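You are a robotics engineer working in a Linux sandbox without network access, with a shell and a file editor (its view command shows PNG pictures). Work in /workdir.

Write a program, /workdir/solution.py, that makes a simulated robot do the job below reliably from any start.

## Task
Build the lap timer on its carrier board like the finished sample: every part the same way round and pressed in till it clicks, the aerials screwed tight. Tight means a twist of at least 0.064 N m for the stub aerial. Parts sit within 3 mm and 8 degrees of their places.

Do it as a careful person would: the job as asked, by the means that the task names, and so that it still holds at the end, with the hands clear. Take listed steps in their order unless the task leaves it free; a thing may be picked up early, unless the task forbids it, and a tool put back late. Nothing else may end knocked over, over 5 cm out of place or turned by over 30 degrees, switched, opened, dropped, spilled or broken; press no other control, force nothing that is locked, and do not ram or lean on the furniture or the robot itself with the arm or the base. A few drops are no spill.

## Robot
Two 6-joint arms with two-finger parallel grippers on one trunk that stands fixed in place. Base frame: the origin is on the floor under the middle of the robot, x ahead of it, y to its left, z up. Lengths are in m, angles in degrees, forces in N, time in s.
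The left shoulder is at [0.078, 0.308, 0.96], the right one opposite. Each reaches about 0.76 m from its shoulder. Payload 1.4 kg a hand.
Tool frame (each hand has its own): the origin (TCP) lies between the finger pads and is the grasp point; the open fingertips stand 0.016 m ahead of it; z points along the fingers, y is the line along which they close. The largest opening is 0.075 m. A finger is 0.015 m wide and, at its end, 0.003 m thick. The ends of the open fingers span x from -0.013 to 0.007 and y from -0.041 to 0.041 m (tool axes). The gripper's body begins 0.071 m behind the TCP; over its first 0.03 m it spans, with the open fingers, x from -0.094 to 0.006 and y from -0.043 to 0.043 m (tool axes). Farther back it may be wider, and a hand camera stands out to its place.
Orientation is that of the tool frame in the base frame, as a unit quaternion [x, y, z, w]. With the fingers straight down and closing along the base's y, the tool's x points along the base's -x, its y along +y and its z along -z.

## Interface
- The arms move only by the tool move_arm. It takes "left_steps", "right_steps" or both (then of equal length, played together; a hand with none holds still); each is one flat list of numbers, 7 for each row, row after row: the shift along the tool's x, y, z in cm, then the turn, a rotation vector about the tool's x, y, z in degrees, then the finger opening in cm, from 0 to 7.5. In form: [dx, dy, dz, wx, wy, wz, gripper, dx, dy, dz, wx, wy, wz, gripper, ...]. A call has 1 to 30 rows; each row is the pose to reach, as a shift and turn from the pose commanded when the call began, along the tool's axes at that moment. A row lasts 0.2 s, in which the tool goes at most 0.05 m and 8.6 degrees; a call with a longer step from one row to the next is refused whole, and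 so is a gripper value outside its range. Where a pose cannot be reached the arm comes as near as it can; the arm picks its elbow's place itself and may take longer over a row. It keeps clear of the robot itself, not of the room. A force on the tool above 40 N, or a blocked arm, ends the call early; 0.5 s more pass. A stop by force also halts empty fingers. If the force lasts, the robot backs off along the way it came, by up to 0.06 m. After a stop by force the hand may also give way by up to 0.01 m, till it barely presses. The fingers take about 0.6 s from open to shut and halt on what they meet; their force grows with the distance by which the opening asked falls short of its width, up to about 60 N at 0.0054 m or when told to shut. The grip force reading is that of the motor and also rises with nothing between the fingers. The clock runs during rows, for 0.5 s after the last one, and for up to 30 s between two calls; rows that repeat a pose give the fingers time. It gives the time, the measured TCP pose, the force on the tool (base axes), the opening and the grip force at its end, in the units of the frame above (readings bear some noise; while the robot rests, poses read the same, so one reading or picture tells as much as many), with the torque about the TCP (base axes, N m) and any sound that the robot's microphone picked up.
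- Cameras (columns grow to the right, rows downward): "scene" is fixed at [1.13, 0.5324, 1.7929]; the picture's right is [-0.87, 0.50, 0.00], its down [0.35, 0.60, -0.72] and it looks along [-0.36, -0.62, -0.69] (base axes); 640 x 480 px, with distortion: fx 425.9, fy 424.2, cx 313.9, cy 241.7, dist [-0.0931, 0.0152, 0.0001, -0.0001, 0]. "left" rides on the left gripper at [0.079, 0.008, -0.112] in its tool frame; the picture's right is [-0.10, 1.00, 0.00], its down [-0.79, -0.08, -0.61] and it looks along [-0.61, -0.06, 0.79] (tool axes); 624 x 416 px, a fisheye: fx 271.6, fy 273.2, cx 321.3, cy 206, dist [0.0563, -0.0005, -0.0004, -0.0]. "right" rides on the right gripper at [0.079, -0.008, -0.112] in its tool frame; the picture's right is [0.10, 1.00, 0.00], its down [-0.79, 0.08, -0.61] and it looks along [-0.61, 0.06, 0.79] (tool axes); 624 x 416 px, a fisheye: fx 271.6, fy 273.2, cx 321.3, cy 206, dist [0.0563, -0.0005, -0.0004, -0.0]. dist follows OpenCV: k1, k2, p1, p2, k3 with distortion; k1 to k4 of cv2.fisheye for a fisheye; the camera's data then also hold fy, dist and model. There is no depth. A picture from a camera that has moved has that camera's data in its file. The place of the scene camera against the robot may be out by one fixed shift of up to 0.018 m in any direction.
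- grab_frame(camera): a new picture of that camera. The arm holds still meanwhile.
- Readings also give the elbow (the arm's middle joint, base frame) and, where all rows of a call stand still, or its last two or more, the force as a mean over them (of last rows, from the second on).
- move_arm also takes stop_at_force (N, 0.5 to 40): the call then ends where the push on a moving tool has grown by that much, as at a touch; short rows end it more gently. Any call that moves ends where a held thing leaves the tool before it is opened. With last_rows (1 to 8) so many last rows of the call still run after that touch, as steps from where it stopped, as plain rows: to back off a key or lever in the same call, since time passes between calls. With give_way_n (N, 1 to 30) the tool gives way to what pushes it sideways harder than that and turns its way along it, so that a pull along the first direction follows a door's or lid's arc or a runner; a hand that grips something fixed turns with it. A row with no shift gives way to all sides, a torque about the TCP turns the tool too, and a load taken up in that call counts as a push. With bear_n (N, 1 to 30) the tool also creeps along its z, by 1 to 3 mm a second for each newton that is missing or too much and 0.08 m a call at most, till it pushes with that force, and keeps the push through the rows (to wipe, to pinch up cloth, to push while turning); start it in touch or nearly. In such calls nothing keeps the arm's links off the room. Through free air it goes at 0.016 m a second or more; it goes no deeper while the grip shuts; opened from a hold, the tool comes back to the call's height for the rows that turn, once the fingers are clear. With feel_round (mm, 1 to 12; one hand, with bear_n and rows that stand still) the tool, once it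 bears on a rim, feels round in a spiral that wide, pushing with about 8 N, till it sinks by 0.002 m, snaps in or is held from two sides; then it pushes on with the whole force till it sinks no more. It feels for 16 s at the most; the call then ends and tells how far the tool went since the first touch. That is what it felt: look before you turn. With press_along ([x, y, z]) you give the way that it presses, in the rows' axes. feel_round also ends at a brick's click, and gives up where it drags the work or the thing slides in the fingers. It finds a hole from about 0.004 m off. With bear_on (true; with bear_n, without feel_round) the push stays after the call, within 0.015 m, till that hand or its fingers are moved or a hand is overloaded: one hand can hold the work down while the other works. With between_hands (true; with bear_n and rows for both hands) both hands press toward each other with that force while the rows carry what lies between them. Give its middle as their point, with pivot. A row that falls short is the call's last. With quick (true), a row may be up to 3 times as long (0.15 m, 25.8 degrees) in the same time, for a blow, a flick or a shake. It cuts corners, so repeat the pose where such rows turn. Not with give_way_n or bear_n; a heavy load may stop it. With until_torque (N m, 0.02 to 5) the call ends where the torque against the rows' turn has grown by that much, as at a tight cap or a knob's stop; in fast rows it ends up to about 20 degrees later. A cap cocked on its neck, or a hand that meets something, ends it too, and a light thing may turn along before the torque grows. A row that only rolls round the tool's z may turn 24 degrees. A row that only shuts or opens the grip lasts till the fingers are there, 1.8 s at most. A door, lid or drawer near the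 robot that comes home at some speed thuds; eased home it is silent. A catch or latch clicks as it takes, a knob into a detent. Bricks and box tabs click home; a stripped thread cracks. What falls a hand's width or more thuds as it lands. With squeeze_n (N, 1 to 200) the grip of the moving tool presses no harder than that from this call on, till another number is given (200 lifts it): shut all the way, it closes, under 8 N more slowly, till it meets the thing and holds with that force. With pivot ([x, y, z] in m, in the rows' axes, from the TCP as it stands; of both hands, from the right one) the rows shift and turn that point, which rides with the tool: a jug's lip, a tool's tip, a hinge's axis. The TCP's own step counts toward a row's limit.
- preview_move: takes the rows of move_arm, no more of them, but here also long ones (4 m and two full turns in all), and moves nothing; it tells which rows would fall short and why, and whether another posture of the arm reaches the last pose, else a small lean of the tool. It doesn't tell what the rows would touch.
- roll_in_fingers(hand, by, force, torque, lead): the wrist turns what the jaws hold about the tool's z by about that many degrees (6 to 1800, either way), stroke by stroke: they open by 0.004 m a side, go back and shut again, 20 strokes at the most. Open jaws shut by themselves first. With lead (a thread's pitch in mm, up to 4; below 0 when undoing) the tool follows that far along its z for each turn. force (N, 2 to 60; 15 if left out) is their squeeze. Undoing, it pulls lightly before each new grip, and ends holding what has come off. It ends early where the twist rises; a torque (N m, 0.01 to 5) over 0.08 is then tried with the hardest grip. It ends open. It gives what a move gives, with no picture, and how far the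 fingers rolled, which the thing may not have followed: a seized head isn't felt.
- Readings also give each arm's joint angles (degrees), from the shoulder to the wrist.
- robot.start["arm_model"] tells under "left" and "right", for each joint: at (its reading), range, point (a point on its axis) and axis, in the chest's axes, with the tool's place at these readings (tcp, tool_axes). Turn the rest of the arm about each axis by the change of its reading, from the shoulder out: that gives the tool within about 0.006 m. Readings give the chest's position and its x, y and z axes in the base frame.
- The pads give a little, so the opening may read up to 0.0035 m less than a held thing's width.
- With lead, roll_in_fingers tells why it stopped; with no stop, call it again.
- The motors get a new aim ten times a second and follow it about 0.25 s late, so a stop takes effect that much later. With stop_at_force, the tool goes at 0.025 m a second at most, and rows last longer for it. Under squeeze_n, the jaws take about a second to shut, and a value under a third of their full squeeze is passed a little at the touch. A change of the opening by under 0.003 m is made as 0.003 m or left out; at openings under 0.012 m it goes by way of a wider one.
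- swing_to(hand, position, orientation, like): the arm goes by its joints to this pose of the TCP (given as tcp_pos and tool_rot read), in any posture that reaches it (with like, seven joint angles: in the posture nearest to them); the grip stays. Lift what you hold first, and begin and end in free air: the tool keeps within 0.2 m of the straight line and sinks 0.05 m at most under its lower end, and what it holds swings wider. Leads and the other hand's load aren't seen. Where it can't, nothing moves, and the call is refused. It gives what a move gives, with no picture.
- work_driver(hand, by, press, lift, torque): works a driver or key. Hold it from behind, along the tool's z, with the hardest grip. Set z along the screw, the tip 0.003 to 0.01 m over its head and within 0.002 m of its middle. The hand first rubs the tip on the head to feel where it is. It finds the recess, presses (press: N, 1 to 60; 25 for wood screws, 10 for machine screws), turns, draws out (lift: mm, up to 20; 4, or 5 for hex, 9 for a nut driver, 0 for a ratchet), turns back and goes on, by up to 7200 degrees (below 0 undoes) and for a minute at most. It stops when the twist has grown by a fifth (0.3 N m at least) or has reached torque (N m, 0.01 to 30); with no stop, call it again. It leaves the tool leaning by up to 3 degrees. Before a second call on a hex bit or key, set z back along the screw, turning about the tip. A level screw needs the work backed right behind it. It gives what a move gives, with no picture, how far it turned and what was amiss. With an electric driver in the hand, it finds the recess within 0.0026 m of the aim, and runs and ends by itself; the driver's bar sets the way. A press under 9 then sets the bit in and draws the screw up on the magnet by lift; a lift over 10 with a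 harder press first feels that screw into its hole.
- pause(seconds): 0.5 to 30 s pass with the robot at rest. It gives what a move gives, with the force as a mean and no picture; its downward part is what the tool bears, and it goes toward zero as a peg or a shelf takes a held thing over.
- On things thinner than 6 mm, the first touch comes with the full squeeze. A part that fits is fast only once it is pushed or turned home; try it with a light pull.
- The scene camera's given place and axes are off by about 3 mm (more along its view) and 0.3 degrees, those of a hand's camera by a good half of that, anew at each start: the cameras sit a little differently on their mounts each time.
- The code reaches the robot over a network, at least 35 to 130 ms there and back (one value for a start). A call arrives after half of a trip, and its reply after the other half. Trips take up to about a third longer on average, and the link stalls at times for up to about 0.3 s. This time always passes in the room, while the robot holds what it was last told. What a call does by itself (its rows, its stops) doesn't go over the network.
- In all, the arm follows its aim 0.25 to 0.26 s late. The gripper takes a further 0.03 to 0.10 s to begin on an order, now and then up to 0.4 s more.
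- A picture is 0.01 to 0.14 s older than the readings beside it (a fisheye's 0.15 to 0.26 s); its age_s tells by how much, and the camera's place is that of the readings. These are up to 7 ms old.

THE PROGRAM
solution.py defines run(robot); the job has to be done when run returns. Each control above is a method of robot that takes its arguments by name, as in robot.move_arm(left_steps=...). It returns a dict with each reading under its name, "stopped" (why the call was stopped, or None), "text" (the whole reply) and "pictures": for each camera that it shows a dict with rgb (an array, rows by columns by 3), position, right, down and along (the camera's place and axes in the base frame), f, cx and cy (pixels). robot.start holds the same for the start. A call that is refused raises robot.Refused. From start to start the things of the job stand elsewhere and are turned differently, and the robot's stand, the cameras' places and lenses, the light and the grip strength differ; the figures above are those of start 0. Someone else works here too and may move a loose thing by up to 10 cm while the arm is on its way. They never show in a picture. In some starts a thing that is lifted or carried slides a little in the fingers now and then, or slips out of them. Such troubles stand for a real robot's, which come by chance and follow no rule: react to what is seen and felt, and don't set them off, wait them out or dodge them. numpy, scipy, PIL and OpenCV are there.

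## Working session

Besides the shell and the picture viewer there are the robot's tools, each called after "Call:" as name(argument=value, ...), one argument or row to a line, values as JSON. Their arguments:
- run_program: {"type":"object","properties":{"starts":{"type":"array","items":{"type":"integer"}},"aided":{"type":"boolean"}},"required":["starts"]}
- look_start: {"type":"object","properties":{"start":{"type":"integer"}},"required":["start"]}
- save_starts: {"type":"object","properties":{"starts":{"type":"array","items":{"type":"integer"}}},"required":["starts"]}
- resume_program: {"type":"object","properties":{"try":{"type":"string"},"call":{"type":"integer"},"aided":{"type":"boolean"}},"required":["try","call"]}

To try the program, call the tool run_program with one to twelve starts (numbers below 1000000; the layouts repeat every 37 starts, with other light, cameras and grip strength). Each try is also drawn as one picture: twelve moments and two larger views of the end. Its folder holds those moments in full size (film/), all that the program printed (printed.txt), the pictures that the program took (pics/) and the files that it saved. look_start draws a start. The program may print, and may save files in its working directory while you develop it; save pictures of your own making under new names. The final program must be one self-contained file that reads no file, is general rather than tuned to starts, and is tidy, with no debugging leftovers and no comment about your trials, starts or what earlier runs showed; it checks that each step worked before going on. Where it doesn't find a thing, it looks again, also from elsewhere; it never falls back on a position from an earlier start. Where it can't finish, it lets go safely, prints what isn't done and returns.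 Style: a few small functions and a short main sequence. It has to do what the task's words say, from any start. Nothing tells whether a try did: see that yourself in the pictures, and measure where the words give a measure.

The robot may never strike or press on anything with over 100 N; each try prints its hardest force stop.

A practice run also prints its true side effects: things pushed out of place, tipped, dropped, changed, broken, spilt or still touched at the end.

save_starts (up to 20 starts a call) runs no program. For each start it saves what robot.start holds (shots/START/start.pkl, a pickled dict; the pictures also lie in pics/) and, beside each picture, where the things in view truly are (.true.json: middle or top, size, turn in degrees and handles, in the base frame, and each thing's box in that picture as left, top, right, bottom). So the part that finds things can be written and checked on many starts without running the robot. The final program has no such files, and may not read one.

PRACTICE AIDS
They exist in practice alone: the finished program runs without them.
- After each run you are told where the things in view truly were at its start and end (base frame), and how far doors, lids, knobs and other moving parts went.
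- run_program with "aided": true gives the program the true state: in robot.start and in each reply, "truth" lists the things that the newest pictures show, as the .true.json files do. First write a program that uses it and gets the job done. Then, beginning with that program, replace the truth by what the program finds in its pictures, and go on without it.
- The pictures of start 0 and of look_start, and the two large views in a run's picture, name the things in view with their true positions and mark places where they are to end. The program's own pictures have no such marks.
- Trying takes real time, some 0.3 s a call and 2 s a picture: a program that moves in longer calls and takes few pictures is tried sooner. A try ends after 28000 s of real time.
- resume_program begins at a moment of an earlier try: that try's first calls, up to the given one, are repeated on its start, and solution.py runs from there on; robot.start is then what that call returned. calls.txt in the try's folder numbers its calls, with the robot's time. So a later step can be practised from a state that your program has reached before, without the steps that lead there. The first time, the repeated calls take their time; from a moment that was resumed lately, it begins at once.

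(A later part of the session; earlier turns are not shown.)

Call:
run_program(
  starts=[1,2,4,23,0,7,9,6,3,10,5,14],
  aided=true,
)

```text
start 1: the program ran to its end; ended at 400 s after 192 calls; force stops 0; side effects: none; picture: runs/025_start1/film.png
truly, at the start (base frame, m): video receiver module middle [0.341, -0.212, 0.768], turned 67.0 degrees; video receiver module middle [0.335, -0.372, 0.768], turned 178.0 degrees; video receiver module middle [0.397, -0.014, 0.768], turned -16.0 degrees; video receiver module middle [0.339, -0.061, 0.768], turned -163.0 degrees; green processor module middle [0.569, -0.153, 0.768], turned -119.0 degrees; purple logger module middle [0.372, -0.115, 0.767], turned 3.0 degrees; blue display module middle [0.347, -0.318, 0.769], turned -20.0 degrees; red power module middle [0.403, -0.52, 0.768], turned -88.0 degrees; round buzzer middle [0.424, -0.473, 0.769], turned 167.0 degrees; yellow fuse middle [0.516, -0.161, 0.766], turned 84.0 degrees; round cell middle [0.45, 0.236, 0.781], turned -17.0 degrees; round cell middle [0.37, 0.106, 0.769], turned 55.0 degrees; stub aerial middle [0.455, 0.307, 0.776], turned -117.0 degrees; stub aerial middle [0.336, 0.254, 0.766], turned -58.0 degrees; stub aerial middle [0.382, 0.038, 0.766], turned 104.0 degrees; stub aerial middle [0.382, -0.068, 0.766], turned -38.0 degrees
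truly, at the end (base frame, m): video receiver module middle [0.341, -0.212, 0.768], turned 67.0 degrees; video receiver module middle [0.335, -0.372, 0.768], turned 178.0 degrees; video receiver module middle [0.397, -0.014, 0.768], turned -16.0 degrees; video receiver module middle [0.339, -0.061, 0.768], turned -163.0 degrees; green processor module middle [0.569, -0.153, 0.768], turned -119.0 degrees; purple logger module middle [0.372, -0.115, 0.767], turned 3.0 degrees; blue display module middle [0.347, -0.318, 0.769], turned -20.0 degrees; red power module middle [0.403, -0.52, 0.768], turned -88.0 degrees; round buzzer middle [0.424, -0.473, 0.769], turned 167.0 degrees; yellow fuse middle [0.516, -0.161, 0.766], turned 84.0 degrees; round cell middle [0.45, 0.236, 0.781], turned -17.0 degrees; round cell middle [0.37, 0.106, 0.769], turned 55.0 degrees; stub aerial middle [0.455, 0.307, 0.776], turned -117.0 degrees; stub aerial middle [0.336, 0.254, 0.766], turned -58.0 degrees; stub aerial middle [0.558, 0.026, 0.801], turned -161.0 degrees; stub aerial middle [0.382, -0.068, 0.766], turned -38.0 degrees

start 2: the program ran to its end; ended at 382 s after 195 calls; force stops 0; side effects: lt aerial0 is still touched; picture: runs/025_start2/film.png
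truly, at the start (base frame, m): video receiver module middle [0.507, -0.205, 0.768], turned 145.0 degrees; video receiver module middle [0.288, -0.39, 0.768], turned -102.0 degrees; video receiver module middle [0.292, -0.294, 0.768], turned 169.0 degrees; video receiver module middle [0.341, -0.064, 0.768], turned 101.0 degrees; green processor module middle [0.367, -0.479, 0.774], turned -89.0 degrees; purple logger module middle [0.376, -0.332, 0.773], turned -115.0 degrees; blue display module middle [0.352, -0.256, 0.773], turned 35.0 degrees; red power module middle [0.293, -0.466, 0.768], turned 99.0 degrees; round buzzer middle [0.311, -0.537, 0.769], turned -158.0 degrees; yellow fuse middle [0.351, -0.523, 0.766], turned -32.0 degrees; round cell middle [0.435, 0.185, 0.781], turned -90.0 degrees; round cell middle [0.399, 0.264, 0.779], turned 168.0 degrees; stub aerial middle [0.326, 0.087, 0.772], turned -166.0 degrees; stub aerial middle [0.432, 0.124, 0.776], turned -140.0 degrees; stub aerial middle [0.297, 0.153, 0.766], turned 91.0 degrees; stub aerial middle [0.468, 0.229, 0.776], turned -109.0 degrees
truly, at the end (base frame, m): video receiver module middle [0.507, -0.205, 0.768], turned 145.0 degrees; video receiver module middle [0.288, -0.39, 0.768], turned -102.0 degrees; video receiver module middle [0.292, -0.294, 0.768], turned 169.0 degrees; video receiver module middle [0.341, -0.064, 0.768], turned 101.0 degrees; green processor module middle [0.367, -0.479, 0.774], turned -89.0 degrees; purple logger module middle [0.376, -0.332, 0.773], turned -115.0 degrees; blue display module middle [0.352, -0.256, 0.773], turned 35.0 degrees; red power module middle [0.293, -0.466, 0.768], turned 99.0 degrees; round buzzer middle [0.311, -0.537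, 0.769], turned -158.0 degrees; yellow fuse middle [0.351, -0.523, 0.766], turned -32.0 degrees; round cell middle [0.435, 0.185, 0.781], turned -90.0 degrees; round cell middle [0.399, 0.264, 0.779], turned 168.0 degrees; stub aerial middle [0.507, -0.028, 0.801], turned -32.0 degrees; stub aerial middle [0.432, 0.124, 0.776], turned -140.0 degrees; stub aerial middle [0.297, 0.153, 0.766], turned 91.0 degrees; stub aerial middle [0.468, 0.229, 0.776], turned -109.0 degrees

start 4: the program ran to its end; ended at 416 s after 195 calls; force stops 0; side effects: none; picture: runs/025_start4/film.png
truly, at the start (base frame, m): video receiver module middle [0.342, -0.181, 0.768], turned 44.0 degrees; video receiver module middle [0.474, -0.172, 0.774], turned -88.0 degrees; video receiver module middle [0.36, 0.044, 0.768], turned -45.0 degrees; video receiver module middle [0.367, -0.441, 0.768], turned -90.0 degrees; green processor module middle [0.374, -0.026, 0.768], turned -55.0 degrees; purple logger module middle [0.42, -0.277, 0.773], turned 107.0 degrees; blue display module middle [0.544, -0.104, 0.767], turned 129.0 degrees; red power module middle [0.426, -0.181, 0.774], turned -122.0 degrees; round buzzer middle [0.337, -0.255, 0.769], turned -132.0 degrees; yellow fuse middle [0.486, -0.093, 0.772], turned -106.0 degrees; round cell middle [0.38, 0.127, 0.769], turned 75.0 degrees; round cell middle [0.479, 0.366, 0.779], turned 168.0 degrees; stub aerial middle [0.343, 0.152, 0.766], turned -69.0 degrees; stub aerial middle [0.545, 0.192, 0.766], turned -91.0 degrees; stub aerial middle [0.432, 0.309, 0.778], turned 2.0 degrees; stub aerial middle [0.474, 0.228, 0.777], turned -54.0 degrees
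truly, at the end (base frame, m): video receiver module middle [0.342, -0.181, 0.768], turned 44.0 degrees; video receiver module middle [0.474, -0.172, 0.774], turned -88.0 degrees; video receiver module middle [0.36, 0.044, 0.768], turned -45.0 degrees; video receiver module middle [0.367, -0.441, 0.768], turned -90.0 degrees; green processor module middle [0.374, -0.026, 0.768], turned -55.0 degrees; purple logger module middle [0.42, -0.277, 0.773], turned 107.0 degrees; blue display module middle [0.544, -0.104, 0.767], turned 129.0 degrees; red power module middle [0.427, -0.181, 0.774], turned -122.0 degrees; round buzzer middle [0.337, -0.255, 0.769], turned -132.0 degrees; yellow fuse middle [0.486, -0.093, 0.772], turned -106.0 degrees; round cell middle [0.38, 0.127, 0.769], turned 75.0 degrees; round cell middle [0.479, 0.366, 0.779], turned 168.0 degrees; stub aerial middle [0.558, 0.077, 0.801], turned -164.0 degrees; stub aerial middle [0.545, 0.192, 0.766], turned -91.0 degrees; stub aerial middle [0.432, 0.309, 0.778], turned 2.0 degrees; stub aerial middle [0.474, 0.228, 0.777], turned -54.0 degrees

start 23: the program ran to its end; ended at 88 s after 48 calls; force stops 0; side effects: lt aerial3 is still touched; caddy is still touched; picture: runs/025_start23/film.png
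truly, at the start (base frame, m): video receiver module middle [0.512, -0.177, 0.774], turned 97.0 degrees; video receiver module middle [0.476, -0.28, 0.774], turned -91.0 degrees; video receiver module middle [0.481, -0.052, 0.768], turned 85.0 degrees; video receiver module middle [0.524, -0.271, 0.774], turned 122.0 degrees; green processor module middle [0.441, -0.17, 0.768], turned -178.0 degrees; purple logger module middle [0.438, -0.004, 0.767], turned 51.0 degrees; blue display module middle [0.664, -0.164, 0.767], turned 102.0 degrees; red power module middle [0.491, -0.342, 0.774], turned -95.0 degrees; round buzzer middle [0.477, -0.108, 0.769], turned 152.0 degrees; yellow fuse middle [0.507, -0.496, 0.766], turned 167.0 degrees; round cell middle [0.585, 0.235, 0.781], turned -90.0 degrees; round cell middle [0.685, 0.289, 0.769], turned -91.0 degrees; stub aerial middle [0.462, 0.097, 0.766], turned -116.0 degrees; stub aerial middle [0.616, 0.156, 0.776], turned -77.0 degrees; stub aerial middle [0.541, 0.129, 0.766], turned -58.0 degrees; stub aerial middle [0.526, 0.302, 0.776], turned -142.0 degrees
truly, at the end (base frame, m): video receiver module middle [0.512, -0.177, 0.774], turned 97.0 degrees; video receiver module middle [0.476, -0.28, 0.774], turned -91.0 degrees; video receiver module middle [0.481, -0.052, 0.768], turned 85.0 degrees; video receiver module middle [0.524, -0.271, 0.774], turned 122.0 degrees; green processor module middle [0.441, -0.17, 0.768], turned -178.0 degrees; purple logger module middle [0.438, -0.004, 0.767], turned 51.0 degrees; blue display module middle [0.664, -0.164, 0.767], turned 102.0 degrees; red power module middle [0.491, -0.342, 0.774], turned -95.0 degrees; round buzzer middle [0.477, -0.108, 0.769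], turned 152.0 degrees; yellow fuse middle [0.507, -0.496, 0.766], turned 167.0 degrees; round cell middle [0.585, 0.235, 0.781], turned -90.0 degrees; round cell middle [0.685, 0.289, 0.769], turned -91.0 degrees; stub aerial middle [0.462, 0.097, 0.766], turned -116.0 degrees; stub aerial middle [0.616, 0.156, 0.776], turned -77.0 degrees; stub aerial middle [0.541, 0.129, 0.766], turned -58.0 degrees; stub aerial middle [0.532, 0.305, 0.778], turned -141.0 degrees

start 0: the program ran to its end; ended at 374 s after 215 calls; force stops 0; side effects: none; picture: runs/025_start0/film.png
truly, at the start (base frame, m): video receiver module middle [0.507, -0.145, 0.771], turned 28.0 degrees; video receiver module middle [0.426, 0.006, 0.768], turned -177.0 degrees; video receiver module middle [0.583, -0.153, 0.768], turned 126.0 degrees; video receiver module middle [0.465, -0.397, 0.774], turned 52.0 degrees; green processor module middle [0.55, -0.213, 0.768], turned -11.0 degrees; purple logger module middle [0.461, -0.184, 0.773], turned -2.0 degrees; blue display module middle [0.434, -0.229, 0.773], turned -92.0 degrees; red power module middle [0.416, -0.044, 0.768], turned -1.0 degrees; round buzzer middle [0.464, -0.509, 0.769], turned 47.0 degrees; yellow fuse middle [0.45, -0.455, 0.766], turned 82.0 degrees; round cell middle [0.521, 0.313, 0.779], turned 47.0 degrees; round cell middle [0.46, 0.175, 0.779], turned -179.0 degrees; stub aerial middle [0.588, 0.158, 0.776], turned 50.0 degrees; stub aerial middle [0.381, 0.19, 0.766], turned -131.0 degrees; stub aerial middle [0.521, 0.12, 0.766], turned -91.0 degrees; stub aerial middle [0.438, 0.123, 0.766], turned -144.0 degrees
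truly, at the end (base frame, m): video receiver module middle [0.507, -0.145, 0.771], turned 27.0 degrees; video receiver module middle [0.426, 0.006, 0.768], turned -177.0 degrees; video receiver module middle [0.583, -0.153, 0.768], turned 126.0 degrees; video receiver module middle [0.464, -0.395, 0.774], turned 53.0 degrees; green processor module middle [0.518, 0.004, 0.779], turned -91.0 degrees; purple logger module middle [0.519, 0.004, 0.787], turned -90.0 degrees; blue display module middle [0.54, -0.044, 0.778], turned -91.0 degrees; red power module middle [0.54, -0.093, 0.78], turned -91.0 degrees; round buzzer middle [0.464, -0.509, 0.769], turned 47.0 degrees; yellow fuse middle [0.45, -0.455, 0.766], turned 82.0 degrees; round cell middle [0.521, 0.313, 0.779], turned 47.0 degrees; round cell middle [0.537, 0.068, 0.782], turned -90.0 degrees; stub aerial middle [0.588, 0.158, 0.776], turned 48.0 degrees; stub aerial middle [0.381, 0.19, 0.766], turned -131.0 degrees; stub aerial middle [0.521, 0.12, 0.766], turned -91.0 degrees; stub aerial middle [0.438, 0.123, 0.766], turned -144.0 degrees

start 7: the program ran to its end; ended at 366 s after 201 calls; force stops 0; side effects: none; picture: runs/025_start7/film.png
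truly, at the start (base frame, m): video receiver module middle [0.465, -0.043, 0.768], turned 30.0 degrees; video receiver module middle [0.436, -0.217, 0.768], turned 35.0 degrees; video receiver module middle [0.459, -0.095, 0.768], turned -64.0 degrees; video receiver module middle [0.633, -0.115, 0.768], turned 168.0 degrees; green processor module middle [0.557, -0.236, 0.774], turned -94.0 degrees; purple logger module middle [0.488, 0.053, 0.767], turned -180.0 degrees; blue display module middle [0.502, -0.415, 0.767], turned 79.0 degrees; red power module middle [0.437, -0.268, 0.768], turned -1.0 degrees; round buzzer middle [0.439, -0.327, 0.769], turned 166.0 degrees; yellow fuse middle [0.487, -0.224, 0.772], turned 56.0 degrees; round cell middle [0.553, 0.208, 0.779], turned -161.0 degrees; round cell middle [0.59, 0.367, 0.779], turned 122.0 degrees; stub aerial middle [0.436, 0.35, 0.766], turned 137.0 degrees; stub aerial middle [0.438, 0.204, 0.766], turned -78.0 degrees; stub aerial middle [0.565, 0.277, 0.776], turned -20.0 degrees; stub aerial middle [0.486, 0.318, 0.776], turned -98.0 degrees
truly, at the end (base frame, m): video receiver module middle [0.465, -0.043, 0.768], turned 30.0 degrees; video receiver module middle [0.436, -0.217, 0.768], turned 35.0 degrees; video receiver module middle [0.459, -0.095, 0.768], turned -64.0 degrees; video receiver module middle [0.633, -0.115, 0.768], turned 168.0 degrees; green processor module middle [0.569, 0.054, 0.779], turned -90.0 degrees; purple logger module middle [0.569, 0.054, 0.787], turned -90.0 degrees; blue display module middle [0.591, 0.006, 0.778], turned -90.0 degrees; red power module middle [0.591, -0.043, 0.78], turned -90.0 degrees; round buzzer middle [0.439, -0.327, 0.769],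 turned 166.0 degrees; yellow fuse middle [0.487, -0.224, 0.772], turned 56.0 degrees; round cell middle [0.587, 0.118, 0.782], turned -90.0 degrees; round cell middle [0.59, 0.367, 0.779], turned 122.0 degrees; stub aerial middle [0.436, 0.35, 0.766], turned 137.0 degrees; stub aerial middle [0.438, 0.204, 0.766], turned -78.0 degrees; stub aerial middle [0.565, 0.277, 0.776], turned -20.0 degrees; stub aerial middle [0.486, 0.318, 0.776], turned -98.0 degrees

start 9: the program ran to its end; ended at 513 s after 316 calls; force stops 0; side effects: none; picture: runs/025_start9/film.png
truly, at the start (base frame, m): video receiver module middle [0.308, 0.031, 0.768], turned 141.0 degrees; video receiver module middle [0.414, -0.097, 0.774], turned -131.0 degrees; video receiver module middle [0.343, -0.228, 0.774], turned -22.0 degrees; video receiver module middle [0.298, -0.419, 0.768], turned -122.0 degrees; green processor module middle [0.31, 0.095, 0.768], turned -67.0 degrees; purple logger module middle [0.353, 0.026, 0.767], turned -3.0 degrees; blue display module middle [0.373, -0.376, 0.767], turned -100.0 degrees; red power module middle [0.289, -0.204, 0.768], turned 37.0 degrees; round buzzer middle [0.468, -0.07, 0.769], turned 0.0 degrees; yellow fuse middle [0.298, -0.298, 0.768], turned 102.0 degrees; round cell middle [0.322, 0.2, 0.769], turned 24.0 degrees; round cell middle [0.43, 0.259, 0.779], turned -179.0 degrees; stub aerial middle [0.381, 0.392, 0.776], turned -132.0 degrees; stub aerial middle [0.303, 0.156, 0.766], turned -50.0 degrees; stub aerial middle [0.365, 0.334, 0.778], turned 159.0 degrees; stub aerial middle [0.459, 0.325, 0.778], turned 2.0 degrees
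truly, at the end (base frame, m): video receiver module middle [0.308, 0.031, 0.768], turned 141.0 degrees; video receiver module middle [0.414, -0.098, 0.774], turned -131.0 degrees; video receiver module middle [0.343, -0.229, 0.774], turned -22.0 degrees; video receiver module middle [0.298, -0.419, 0.768], turned -122.0 degrees; green processor module middle [0.419, 0.104, 0.779], turned -90.0 degrees; purple logger module middle [0.332, 0.078, 0.771], turned 94.0 degrees; blue display module middle [0.441, 0.056, 0.778], turned -91.0 degrees; red power module middle [0.441, 0.007, 0.78], turned -90.0 degrees; round buzzer middle [0.468, -0.07, 0.769], turned 0.0 degrees; yellow fuse middle [0.299, -0.298, 0.766], turned 101.0 degrees; round cell middle [0.322, 0.2, 0.769], turned 24.0 degrees; round cell middle [0.43, 0.259, 0.779], turned -179.0 degrees; stub aerial middle [0.381, 0.392, 0.776], turned -132.0 degrees; stub aerial middle [0.303, 0.156, 0.766], turned -50.0 degrees; stub aerial middle [0.365, 0.334, 0.778], turned 159.0 degrees; stub aerial middle [0.459, 0.325, 0.778], turned 2.0 degrees

start 6: the program ran to its end; ended at 391 s after 218 calls; force stops 1, the hardest at 40 N; side effects: none; picture: runs/025_start6/film.png
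truly, at the start (base frame, m): video receiver module middle [0.356, 0.107, 0.768], turned -59.0 degrees; video receiver module middle [0.413, -0.422, 0.768], turned -105.0 degrees; video receiver module middle [0.339, -0.253, 0.768], turned 24.0 degrees; video receiver module middle [0.367, -0.079, 0.774], turned -130.0 degrees; green processor module middle [0.409, -0.222, 0.774], turned 98.0 degrees; purple logger module middle [0.501, -0.126, 0.767], turned -136.0 degrees; blue display module middle [0.463, -0.247, 0.773], turned -91.0 degrees; red power module middle [0.364, -0.002, 0.768], turned -104.0 degrees; round buzzer middle [0.531, -0.054, 0.769], turned 6.0 degrees; yellow fuse middle [0.421, -0.283, 0.772], turned -52.0 degrees; round cell middle [0.485, 0.335, 0.781], turned -90.0 degrees; round cell middle [0.407, 0.384, 0.779], turned -95.0 degrees; stub aerial middle [0.34, 0.242, 0.766], turned -69.0 degrees; stub aerial middle [0.437, 0.266, 0.776], turned 169.0 degrees; stub aerial middle [0.466, 0.393, 0.776], turned -8.0 degrees; stub aerial middle [0.545, 0.334, 0.776], turned -60.0 degrees
truly, at the end (base frame, m): video receiver module middle [0.356, 0.107, 0.768], turned -59.0 degrees; video receiver module middle [0.413, -0.422, 0.768], turned -105.0 degrees; video receiver module middle [0.339, -0.253, 0.768], turned 24.0 degrees; video receiver module middle [0.404, -0.066, 0.774], turned -127.0 degrees; green processor module middle [0.468, 0.104, 0.779], turned -90.0 degrees; purple logger module middle [0.498, -0.102, 0.773], turned 156.0 degrees; blue display module middle [0.49, 0.056, 0.778], turned -90.0 degrees; red power module middle [0.489, 0.006, 0.78], turned -91.0 degrees; round buzzer middle [0.531, -0.054, 0.769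], turned 6.0 degrees; yellow fuse middle [0.46, -0.268, 0.772], turned -50.0 degrees; round cell middle [0.485, 0.335, 0.781], turned -90.0 degrees; round cell middle [0.486, 0.168, 0.782], turned -90.0 degrees; stub aerial middle [0.34, 0.242, 0.766], turned -69.0 degrees; stub aerial middle [0.437, 0.264, 0.776], turned -115.0 degrees; stub aerial middle [0.467, 0.392, 0.776], turned -74.0 degrees; stub aerial middle [0.544, 0.334, 0.776], turned -150.0 degrees

start 3: the program ran to its end; ended at 296 s after 158 calls; force stops 2, the hardest at 40 N; side effects: none; picture: runs/025_start3/film.png
truly, at the start (base frame, m): video receiver module middle [0.415, -0.304, 0.774], turned 77.0 degrees; video receiver module middle [0.481, -0.082, 0.774], turned -109.0 degrees; video receiver module middle [0.528, -0.06, 0.768], turned -31.0 degrees; video receiver module middle [0.367, 0.216, 0.768], turned 17.0 degrees; green processor module middle [0.408, -0.446, 0.768], turned -134.0 degrees; purple logger module middle [0.577, -0.06, 0.767], turned -16.0 degrees; blue display module middle [0.376, -0.036, 0.767], turned -93.0 degrees; red power module middle [0.36, -0.184, 0.773], turned 105.0 degrees; round buzzer middle [0.413, -0.363, 0.769], turned -140.0 degrees; yellow fuse middle [0.387, -0.131, 0.772], turned -152.0 degrees; round cell middle [0.517, 0.263, 0.779], turned 44.0 degrees; round cell middle [0.501, 0.408, 0.779], turned 177.0 degrees; stub aerial middle [0.416, 0.288, 0.776], turned 154.0 degrees; stub aerial middle [0.424, 0.344, 0.778], turned 129.0 degrees; stub aerial middle [0.465, 0.336, 0.776], turned -168.0 degrees; stub aerial middle [0.376, 0.1, 0.766], turned 156.0 degrees
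truly, at the end (base frame, m): video receiver module middle [0.449, -0.288, 0.774], turned 77.0 degrees; video receiver module middle [0.512, -0.07, 0.774], turned -116.0 degrees; video receiver module middle [0.544, -0.052, 0.768], turned -22.0 degrees; video receiver module middle [0.367, 0.216, 0.768], turned 17.0 degrees; green processor module middle [0.408, -0.446, 0.768], turned -134.0 degrees; purple logger module middle [0.577, -0.06, 0.767], turned -16.0 degrees; blue display module middle [0.384, -0.029, 0.767], turned -47.0 degrees; red power module middle [0.391, -0.168, 0.773], turned 104.0 degrees; yellow fuse middle [0.565, 0.154, 0.781], turned -93.0 degrees; round cell middle [0.517, 0.263, 0.779], turned 44.0 degrees; round cell middle [0.501, 0.408, 0.779], turned 177.0 degrees; stub aerial middle [0.416, 0.288, 0.776], turned 154.0 degrees; stub aerial middle [0.424, 0.344, 0.778], turned 129.0 degrees; stub aerial middle [0.465, 0.336, 0.776], turned -168.0 degrees; stub aerial middle [0.376, 0.1, 0.766], turned 156.0 degrees; red key cap middle [0.454, 0.073, 0.781], turned 74.0 degrees

start 10: the program ran to its end; ended at 402 s after 199 calls; force stops 0; side effects: lt base is still touched; picture: runs/025_start10/film.png
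truly, at the start (base frame, m): video receiver module middle [0.49, -0.184, 0.774], turned -95.0 degrees; video receiver module middle [0.437, -0.24, 0.768], turned -76.0 degrees; video receiver module middle [0.662, -0.144, 0.768], turned -48.0 degrees; video receiver module middle [0.464, -0.094, 0.768], turned -99.0 degrees; green processor module middle [0.572, -0.197, 0.774], turned -12.0 degrees; purple logger module middle [0.496, -0.029, 0.767], turned -104.0 degrees; blue display module middle [0.565, -0.344, 0.773], turned -91.0 degrees; red power module middle [0.518, -0.487, 0.768], turned -68.0 degrees; round buzzer middle [0.434, -0.321, 0.769], turned -119.0 degrees; yellow fuse middle [0.492, -0.296, 0.772], turned -72.0 degrees; round cell middle [0.621, 0.308, 0.779], turned 98.0 degrees; round cell middle [0.535, 0.318, 0.779], turned 38.0 degrees; stub aerial middle [0.631, 0.21, 0.776], turned 15.0 degrees; stub aerial middle [0.505, 0.074, 0.766], turned -59.0 degrees; stub aerial middle [0.443, 0.301, 0.766], turned -92.0 degrees; stub aerial middle [0.47, 0.059, 0.766], turned -101.0 degrees
truly, at the end (base frame, m): video receiver module middle [0.49, -0.184, 0.774], turned -95.0 degrees; video receiver module middle [0.437, -0.24, 0.768], turned -76.0 degrees; video receiver module middle [0.662, -0.144, 0.768], turned -48.0 degrees; video receiver module middle [0.631, -0.027, 0.779], turned -91.0 degrees; green processor module middle [0.572, -0.197, 0.774], turned -12.0 degrees; purple logger module middle [0.496, -0.029, 0.767], turned -104.0 degrees; blue display module middle [0.566, -0.344, 0.773], turned -91.0 degrees; red power module middle [0.518, -0.487, 0.768], turned -68.0 degrees; round buzzer middle [0.434, -0.321,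 0.769], turned -119.0 degrees; yellow fuse middle [0.443, -0.136, 0.77], turned 90.0 degrees; round cell middle [0.621, 0.308, 0.779], turned 98.0 degrees; round cell middle [0.535, 0.318, 0.779], turned 38.0 degrees; stub aerial middle [0.631, 0.21, 0.776], turned 15.0 degrees; stub aerial middle [0.505, 0.074, 0.766], turned -59.0 degrees; stub aerial middle [0.443, 0.301, 0.766], turned -92.0 degrees; stub aerial middle [0.47, 0.059, 0.766], turned -101.0 degrees

start 5: the program ran to its end; ended at 280 s after 153 calls; force stops 0; side effects: none; picture: runs/025_start5/film.png
truly, at the start (base frame, m): video receiver module middle [0.52, -0.007, 0.768], turned 108.0 degrees; video receiver module middle [0.358, -0.154, 0.771], turned 79.0 degrees; video receiver module middle [0.35, -0.202, 0.77], turned -173.0 degrees; video receiver module middle [0.377, -0.053, 0.774], turned 23.0 degrees; green processor module middle [0.457, -0.136, 0.774], turned -94.0 degrees; purple logger module middle [0.354, -0.279, 0.77], turned 121.0 degrees; blue display module middle [0.412, -0.325, 0.767], turned -44.0 degrees; red power module middle [0.392, 0.124, 0.768], turned -20.0 degrees; round buzzer middle [0.393, 0.047, 0.769], turned -40.0 degrees; yellow fuse middle [0.417, -0.27, 0.772], turned 81.0 degrees; round cell middle [0.386, 0.469, 0.779], turned 139.0 degrees; round cell middle [0.492, 0.468, 0.779], turned -173.0 degrees; stub aerial middle [0.328, 0.379, 0.767], turned 6.0 degrees; stub aerial middle [0.365, 0.291, 0.766], turned -103.0 degrees; stub aerial middle [0.433, 0.281, 0.771], turned 52.0 degrees; stub aerial middle [0.507, 0.361, 0.776], turned -9.0 degrees
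truly, at the end (base frame, m): video receiver module middle [0.52, -0.007, 0.768], turned 108.0 degrees; video receiver module middle [0.359, -0.154, 0.771], turned 79.0 degrees; video receiver module middle [0.35, -0.202, 0.77], turned -173.0 degrees; video receiver module middle [0.531, 0.123, 0.779], turned -90.0 degrees; green processor module middle [0.457, -0.136, 0.774], turned -95.0 degrees; purple logger module middle [0.354, -0.279, 0.77], turned 121.0 degrees; blue display module middle [0.412, -0.325, 0.767], turned -44.0 degrees; red power module middle [0.392, 0.124, 0.768], turned -20.0 degrees; yellow fuse middle [0.408, -0.107, 0.776], turned 67.0 degrees; round cell middle [0.386, 0.469, 0.779], turned 139.0 degrees; round cell middle [0.451, 0.218, 0.782], turned -89.0 degrees; stub aerial middle [0.328, 0.379, 0.767], turned 6.0 degrees; stub aerial middle [0.365, 0.291, 0.766], turned -103.0 degrees; stub aerial middle [0.433, 0.281, 0.771], turned 53.0 degrees; stub aerial middle [0.507, 0.361, 0.777], turned -9.0 degrees; red key cap middle [0.451, 0.118, 0.781], turned 39.0 degrees
truly, parts that move: bench scale tare button slides from 0 (shut) to 2 (open) mm: -0 at the start, -0 to -0 on the way, -0 at the end

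start 14: the program ran to its end; ended at 735 s after 412 calls; force stops 0; side effects: none; picture: runs/025_start14/film.png
truly, at the start (base frame, m): video receiver module middle [0.487, -0.195, 0.768], turned -165.0 degrees; video receiver module middle [0.709, -0.101, 0.768], turned 142.0 degrees; video receiver module middle [0.534, 0.058, 0.768], turned 101.0 degrees; video receiver module middle [0.496, 0.108, 0.768], turned 56.0 degrees; green processor module middle [0.484, -0.057, 0.768], turned -175.0 degrees; purple logger module middle [0.56, -0.266, 0.773], turned 50.0 degrees; blue display module middle [0.487, -0.293, 0.767], turned -86.0 degrees; red power module middle [0.655, -0.17, 0.768], turned -67.0 degrees; round buzzer middle [0.51, -0.421, 0.769], turned -25.0 degrees; yellow fuse middle [0.543, -0.49, 0.766], turned -159.0 degrees; round cell middle [0.551, 0.23, 0.779], turned -170.0 degrees; round cell middle [0.584, 0.362, 0.779], turned -91.0 degrees; stub aerial middle [0.669, 0.296, 0.776], turned -33.0 degrees; stub aerial middle [0.529, 0.188, 0.766], turned -103.0 degrees; stub aerial middle [0.546, 0.12, 0.766], turned 103.0 degrees; stub aerial middle [0.536, -0.028, 0.766], turned -132.0 degrees
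truly, at the end (base frame, m): video receiver module middle [0.487, -0.195, 0.768], turned -165.0 degrees; video receiver module middle [0.709, -0.101, 0.768], turned 142.0 degrees; video receiver module middle [0.529, 0.035, 0.768], turned -92.0 degrees; video receiver module middle [0.495, 0.108, 0.768], turned 56.0 degrees; green processor module middle [0.484, -0.057, 0.768], turned -175.0 degrees; purple logger module middle [0.56, -0.266, 0.773], turned 50.0 degrees; blue display module middle [0.487, -0.293, 0.767], turned -86.0 degrees; red power module middle [0.655, -0.17, 0.768], turned -67.0 degrees; round buzzer middle [0.51, -0.421, 0.769], turned -25.0 degrees; yellow fuse middle [0.506, 0.158, 0.77], turned 88.0 degrees; round cell middle [0.551, 0.23, 0.779], turned -170.0 degrees; round cell middle [0.585, 0.362, 0.779], turned -91.0 degrees; stub aerial middle [0.668, 0.296, 0.776], turned -177.0 degrees; stub aerial middle [0.53, 0.19, 0.766], turned 74.0 degrees; stub aerial middle [0.546, 0.12, 0.766], turned 103.0 degrees; stub aerial middle [0.536, -0.028, 0.766], turned -132.0 degrees
```

```bash
cd /workdir; ls; wc -l src/*.py dev/*.py; cat tr.sh; cat sm.sh; cat build.py
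```

```text
__pycache__
ba.py
bmodel.py
boards.json
build.py
cams.pkl
common_dev.py
core.py
dev
dl.py
dv.py
ed.py
ev.py
fake.py
fits.pkl
lib.py
mont.py
old
pics
pl.py
pm0.py
runs
sh.py
shots
sm.sh
solution.py
src
start0
survey.pkl
t1.py
t2.py
t3.py
t4.py
t5.py
tr.sh
trace.txt
v
vis.py
  128 src/a_geometry.py
  141 src/b_models.py
  291 src/c_vision.py
  235 src/d_detect.py
  305 src/e_arm.py
  155 src/f_plan.py
   84 src/g_bench.py
  208 src/h_job.py
   93 dev/hooks.py
   10 dev/survey.py
   47 dev/x1.py
   54 dev/x2.py
   62 dev/x3.py
 1813 total
#!/bin/bash
# tr.sh folder [pattern]
grep -E "${2:-INSTALL|TROUBLE|<move|REFUSED|goal|Error}" runs/$1/trace.txt | sed -E 's/^\[([0-9]+) [0-9]+ [0-9\/]+\] +/\1 /; s/ +/ /g; s/\[ /[/g; s/; the commanded pose is now the measured one//; s/hand out of reach, approached as far as the arm can/OOR/; s/\(1 is at the shoulder\)//' | cut -c1-${3:-170}
#!/bin/bash
# compact per-part summary
./tr.sh $1 "INSTALL|TROUBLE|<move|REFUSED|goal|CARRIER|taken| AT|pressed|Error" 200 | python -c "
import sys,re
for l in sys.stdin:
    l=l.strip();n,r=l.split(' ',1)
    if r.startswith('INSTALL'): print('\n'+l.split('[')[0],end='')
    elif r.startswith('AT'): v=re.findall(r'-?\d+\.\d*',r);print(' (%s %s %s|%s)'%(v[0],v[1],v[2],v[5]) if '$2'!='a' else ' ('+' '.join(v[:6])+')',end='')
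    elif r.startswith('pressed'): print(' P'+re.findall(r'-?\d+\.\d*',r)[-1]+('!' if 'snap' in r else ''),end='')
    elif r.startswith('taken'): v=re.findall(r'-?\d+\.\d*',r);print(' w%s s(%s %s %s)'%(v[0],v[1],v[3],v[5]),end='')
    elif r.startswith('goal'): print(' '+re.sub(r'goal |\[.*\] |slack ','',r),end='')
    else: print(' <<'+l[:110]+'>>',end='')
print()"
"""build.py [extra dev file ...]: concatenates src/*.py (+ dev files) into solution.py; lib.py = src only"""
import sys,glob
src=''.join(open(f).read() for f in sorted(glob.glob('/workdir/src/*.py')))
src=src.rstrip('\n')+'\n'
open('/workdir/lib.py','w').write(src)
open('/workdir/solution.py','w').write(src+''.join('\n\n'+open(f).read() for f in sys.argv[1:]))
```

```bash
cd /workdir; cat src/h_job.py
```

```text
# ---------------------------------------------------------------- taking parts and fitting them

SQUEEZE = 60
TOUCH, BEAR, DRAG, PUSH = 2.5, 6, 4.2, 30  # N: to rest a part on its socket, to keep it down, to slide it, to press it in
SHORT = 2.5  # how far short of its socket a part is set down before it is slid there
DITHER = (0, 0, 2, -2, 0, 4, -4, 0)  # try by try along the line of sight, which the camera judges least well


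class Hold:
    """A part on its way in a hand."""

    def __init__(self, bench, arm, part, grasp):
        self.bench, self.arm, self.part, self.grasp = bench, arm, part, grasp
        self.kind, self.intended = part.kind, grasp.pose
        self.drift = np.eye(4)  # from the pictures' frame to that of the arm's readings

    def take(self):
        arm, part, grasp = self.arm, self.part, self.grasp
        self.bench.rig.use(arm)
        arm.opening = grasp.width + PLAY
        arm.hover(at(z=26) @ part.pose @ grasp.pose)
        view = self.bench.look(arm)
        tilt = .7 if abs(part.pose[2, :3]).max() > .998 else 5
        prior = spread(3, 3, 1.2 if view.information is not None else 2.5, tilt, tilt, 6, pose=inv(part.pose) @ at(*part.middle))
        match, part.pose = self.bench.locate(view, part, part.pose, prior)
        if match < .3:
            raise Trouble('the %s is not where it was' % self.kind.name)
        hand = arm.pose @ inv(view.tool) @ part.pose @ grasp.pose
        miss = arm.lower(hand, 26)
        if np.abs(miss).max() > 2:
            miss = arm.lower(hand, 26)
        grasp.pose = self.intended = grasp.pose @ at(*-(miss @ hand[:3, :3]) * [1, 0, 1])
        arm.grip(0, squeeze_n=SQUEEZE)
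        arm.load = put(inv(grasp.pose), corners(self.kind.solids))
        self.bench.loose.remove(part)
        self.check_grip()
        arm.lift(30)
        self.sight(depth_trust=.5)

    def check_grip(self):
        if not -3.6 < self.arm.width - self.grasp.width < 1.5:
            raise Trouble('the hand does not hold the %s squarely' % self.kind.name)

    def sight(self, resting=None, depth_trust=.15):
        """Measures the hand against the carrier and the part in the fingers.

        A picture tells little of the part's distance; the height of the pose in which it is resting tells more.
        """
        arm, part = self.arm, self.part
        self.check_grip()
        part.pose = arm.pose @ inv(self.grasp.pose)
        view = self.bench.look(arm, [part])
        part.pose = expected = view.tool @ inv(self.grasp.pose)
        match, seen = self.bench.locate(view, part, expected, spread(2, .7, 2, 1, 3, 1, pose=self.grasp.pose @ at(z=12)), 6)
        axes = facing(view.camera, part.middle)
        change = gap(axes, seen @ inv(expected) @ axes)
        change *= np.where(abs(change) > 5, 1, [1, 1, depth_trust, .5, .5, .5])
        if resting is None:
            self.drift = arm.pose @ inv(view.tool)
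        elif view.information is not None:
            too_low = resting[2, 3] - (axes @ step(change) @ inv(axes) @ expected)[2, 3]
            change[2] += too_low * (abs(too_low) < 4) * axes[2, 2] / (axes[2, 2] ** 2 + .06)
        part.pose = axes @ step(change) @ inv(axes) @ expected
        self.grasp.pose = inv(part.pose) @ view.tool
        return match

    def hand(self, pose):
        return self.drift @ pose @ self.grasp.pose

    def let_go(self):
        self.arm.grip(self.arm.width + PLAY)
        self.arm.load = np.zeros((0, 3))
        self.arm.lift(26, 12)

    def set_down(self, pose):
        self.drift = np.eye(4)
        self.arm.hover(at(z=9) @ self.hand(pose))
        self.check_grip()
        self.arm.lower(at(z=-5) @ self.hand(pose), 16, True)
        self.let_go()
        self.part.pose = pose
        self.bench.loose.append(self.part)


class Fitting:
    """A held part's way into its seat. The soft arm is steered by the forces that it is to put on the part's foot."""

    def __init__(self, hold, seat, terrain):
        self.hold, self.arm, self.kind, self.seat, self.terrain = hold, hold.arm, hold.kind, seat, terrain
        self.hollow = min(self.kind.lean) < 0
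        points = corners(moved(seat, self.kind.solids))
        foot = points[points[:, 2] < points[:, 2].min() + .2]
        self.centre = (foot.min(0) + foot.max(0)) / 2
        self.foot = (foot - self.centre) * (.3 if self.hollow else 1)
        self.across = facing(seat @ hold.grasp.pose @ self.arm.mount(self.arm.errors), self.centre)[:3, 0]
        self.away = np.cross(UP, self.across)

    def pose(self, shift=0, ways=np.zeros((2, 3)), twist=0.0):
        """The part at the socket's mouth, tipped so that the edge which leads along two level ways dips to the rim."""
        attitude = step(np.r_[0, 0, 0, np.cross(UP, self.kind.lean @ ways)]) @ turn('z', twist)
        place = self.centre + shift + UP * (self.kind.rim - put(attitude, self.foot)[:, 2].min())
        return self.hold.bench.carrier @ at(*place) @ attitude @ at(*-self.centre) @ self.seat

    def pushing(self, pose, force, **limit):
        return self.arm.pushing(self.hold.hand(pose), put(self.hold.drift @ pose @ inv(self.seat), self.centre), force, **limit)

    def ways_in(self):
        """The pairs of ways along which the part can be slid into its socket, the best first."""
        signs = [np.c_[[a, b]] for a in (1, -1) for b in (1, -1)]
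        pairs = [sign * self.away for sign in signs[::3]] if self.hollow else [sign * np.eye(3)[:2] for sign in signs]
        pairs = [ways * np.c_[np.not_equal(self.kind.lean, 0)] for ways in pairs]
        hands = np.array([self.pose(-SHORT * ways.sum(0), ways) @ self.hold.grasp.pose for ways in pairs])
        costs = self.terrain.cost(hands, self.hold.grasp.width).clip(0, 60) + (8 - self.arm.slack(hands)).clip(0) ** 2
        return [pairs[i] for i in np.argsort(costs) if costs[i] < costs.min() + 8]

    def ease_off(self, height):
        self.arm.play(self.arm.joints, 10, rest=0)
        self.arm.go(at(z=height) @ self.arm.pose, stride=6, rest=0)

    def gauge(self, ways):
        """Takes the part's measure over the socket and, resting on the rim, beside it."""
        beside = self.pose(self.across * np.copysign(SHORT, self.across @ ways.sum(0)), ways)
        self.arm.hover(at(z=5) @ self.hold.hand(beside))
        self.hold.sight()
        if self.kind is not CELL:
            self.arm.lower(self.hold.hand(beside), 8, True)
            self.arm.play(self.pushing(beside, -TOUCH * UP), 4)
            self.hold.sight(beside)
            self.ease_off(6)

    def hook(self, ways, aim):
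        """Sets the dipped edge into the socket, slides it to one wall and along that to the next, and rights the part."""
        short, along_wall = ways * SHORT / (1 + self.hollow), ways[1] + ways[0] / 3
        moves = [(self.pose(aim - short.sum(0), ways), 0), (self.pose(aim - short[1], ways), ways[0]),
                 (self.pose(aim, ways), along_wall / norm(along_wall))]
        moves += [(self.pose(aim, ways * share, twist), ways.sum(0) * share / 4)
                  for share, twist in ((.7, 0), (.35, 0), (0, 1.5), (0, -1.5), (0, 0))]
        self.arm.lower(self.hold.hand(moves[0][0]), 8, True)
        self.arm.play([self.pushing(pose, DRAG * way - BEAR * UP) for pose, way in moves], 5, 2, rest=0)

    def attempts(self):
        """Brings the part into the mouth of its socket, each time in another way."""
        self.hold.drift = np.eye(4)
        for attempt, dither in enumerate(DITHER):
            pairs = self.ways_in()
            self.gauge(pairs[attempt % len(pairs)])
            self.hook(pairs[attempt % len(pairs)], self.away * dither)
            yield attempt
            self.ease_off(10)

    def press(self):
        """Presses the part down and eases off. Tells whether it clicked."""
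        seated = self.pose(-UP * self.kind.rim)
        heard = self.arm.play(self.pushing(seated, -PUSH * UP), 14, 5, rest=2)
        clicked = 'snap' in heard or 'click' in heard
        self.arm.play(self.pushing(seated if clicked else self.pose(), 0 * UP), 25, rest=0)
        return clicked

    def plug(self):
        if not any(self.press() for _ in self.attempts()):
            raise Trouble('the %s did not click in' % self.kind.name)


def choose(bench, kind, seat):
    """The loose part of this kind that is easiest to bring to the seat, the arm for it and the grasp."""
    steps = [(part, *Planner(bench, kind, seat, part).first_step(part)) for part in bench.loose if part.kind is kind]
    return min(steps, key=lambda step: step[2].cost, default=None)


def install(bench, kind, seat):
    for attempt in range(6):
        part, arm, grasp = choose(bench, kind, bench.carrier @ seat)
        centre = part.middle
        bench.scan(bench.look_at(arm, centre, 170), centre, 60)
        part = min((p for p in bench.loose if p.kind is kind), key=lambda p: norm(p.middle - centre))
        planner = Planner(bench, kind, bench.carrier @ seat, part)
        arm, grasp = planner.first_step(part)
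        hold = Hold(bench, arm, part, grasp)
        hold.take()
        try:
            goal, seated = planner.goal(arm, grasp)
        except Trouble:
            goal, seated = planner.goal(arm, Grasp(hold.intended, grasp.width, 0))
        if not seated:
            hold.set_down(goal)
            continue
        goal = seat @ inv(planner.seat) @ goal
        fitting = Fitting(hold, goal, planner.at_seat)
        fitting.screw() if kind is AERIAL else fitting.plug()
        hold.sight()
        hold.let_go()
        part.pose = goal
        bench.fitted.append(part)
        bench.update_skyline()
        return


ORDER = [(FUSE, 0), (BUZZER, 0), *[(kind, row) for kind in (AERIAL, RECEIVER) for row in (1, 2, 0, 3)],
         *[(kind, 0) for kind in (POWER, DISPLAY, PROCESSOR, LOGGER, CELL)], (CELL, 1), (KNOB, 0), (START_CAP, 0), (STOP_CAP, 0)]


def run(robot):
    bench = Bench(Rig(robot))
    for arm in bench.rig.arms:
        bench.rig.calibrate(arm)
        bench.survey(arm)
    for kind, index in ORDER:
        install(bench, kind, kind.seats[index])
```

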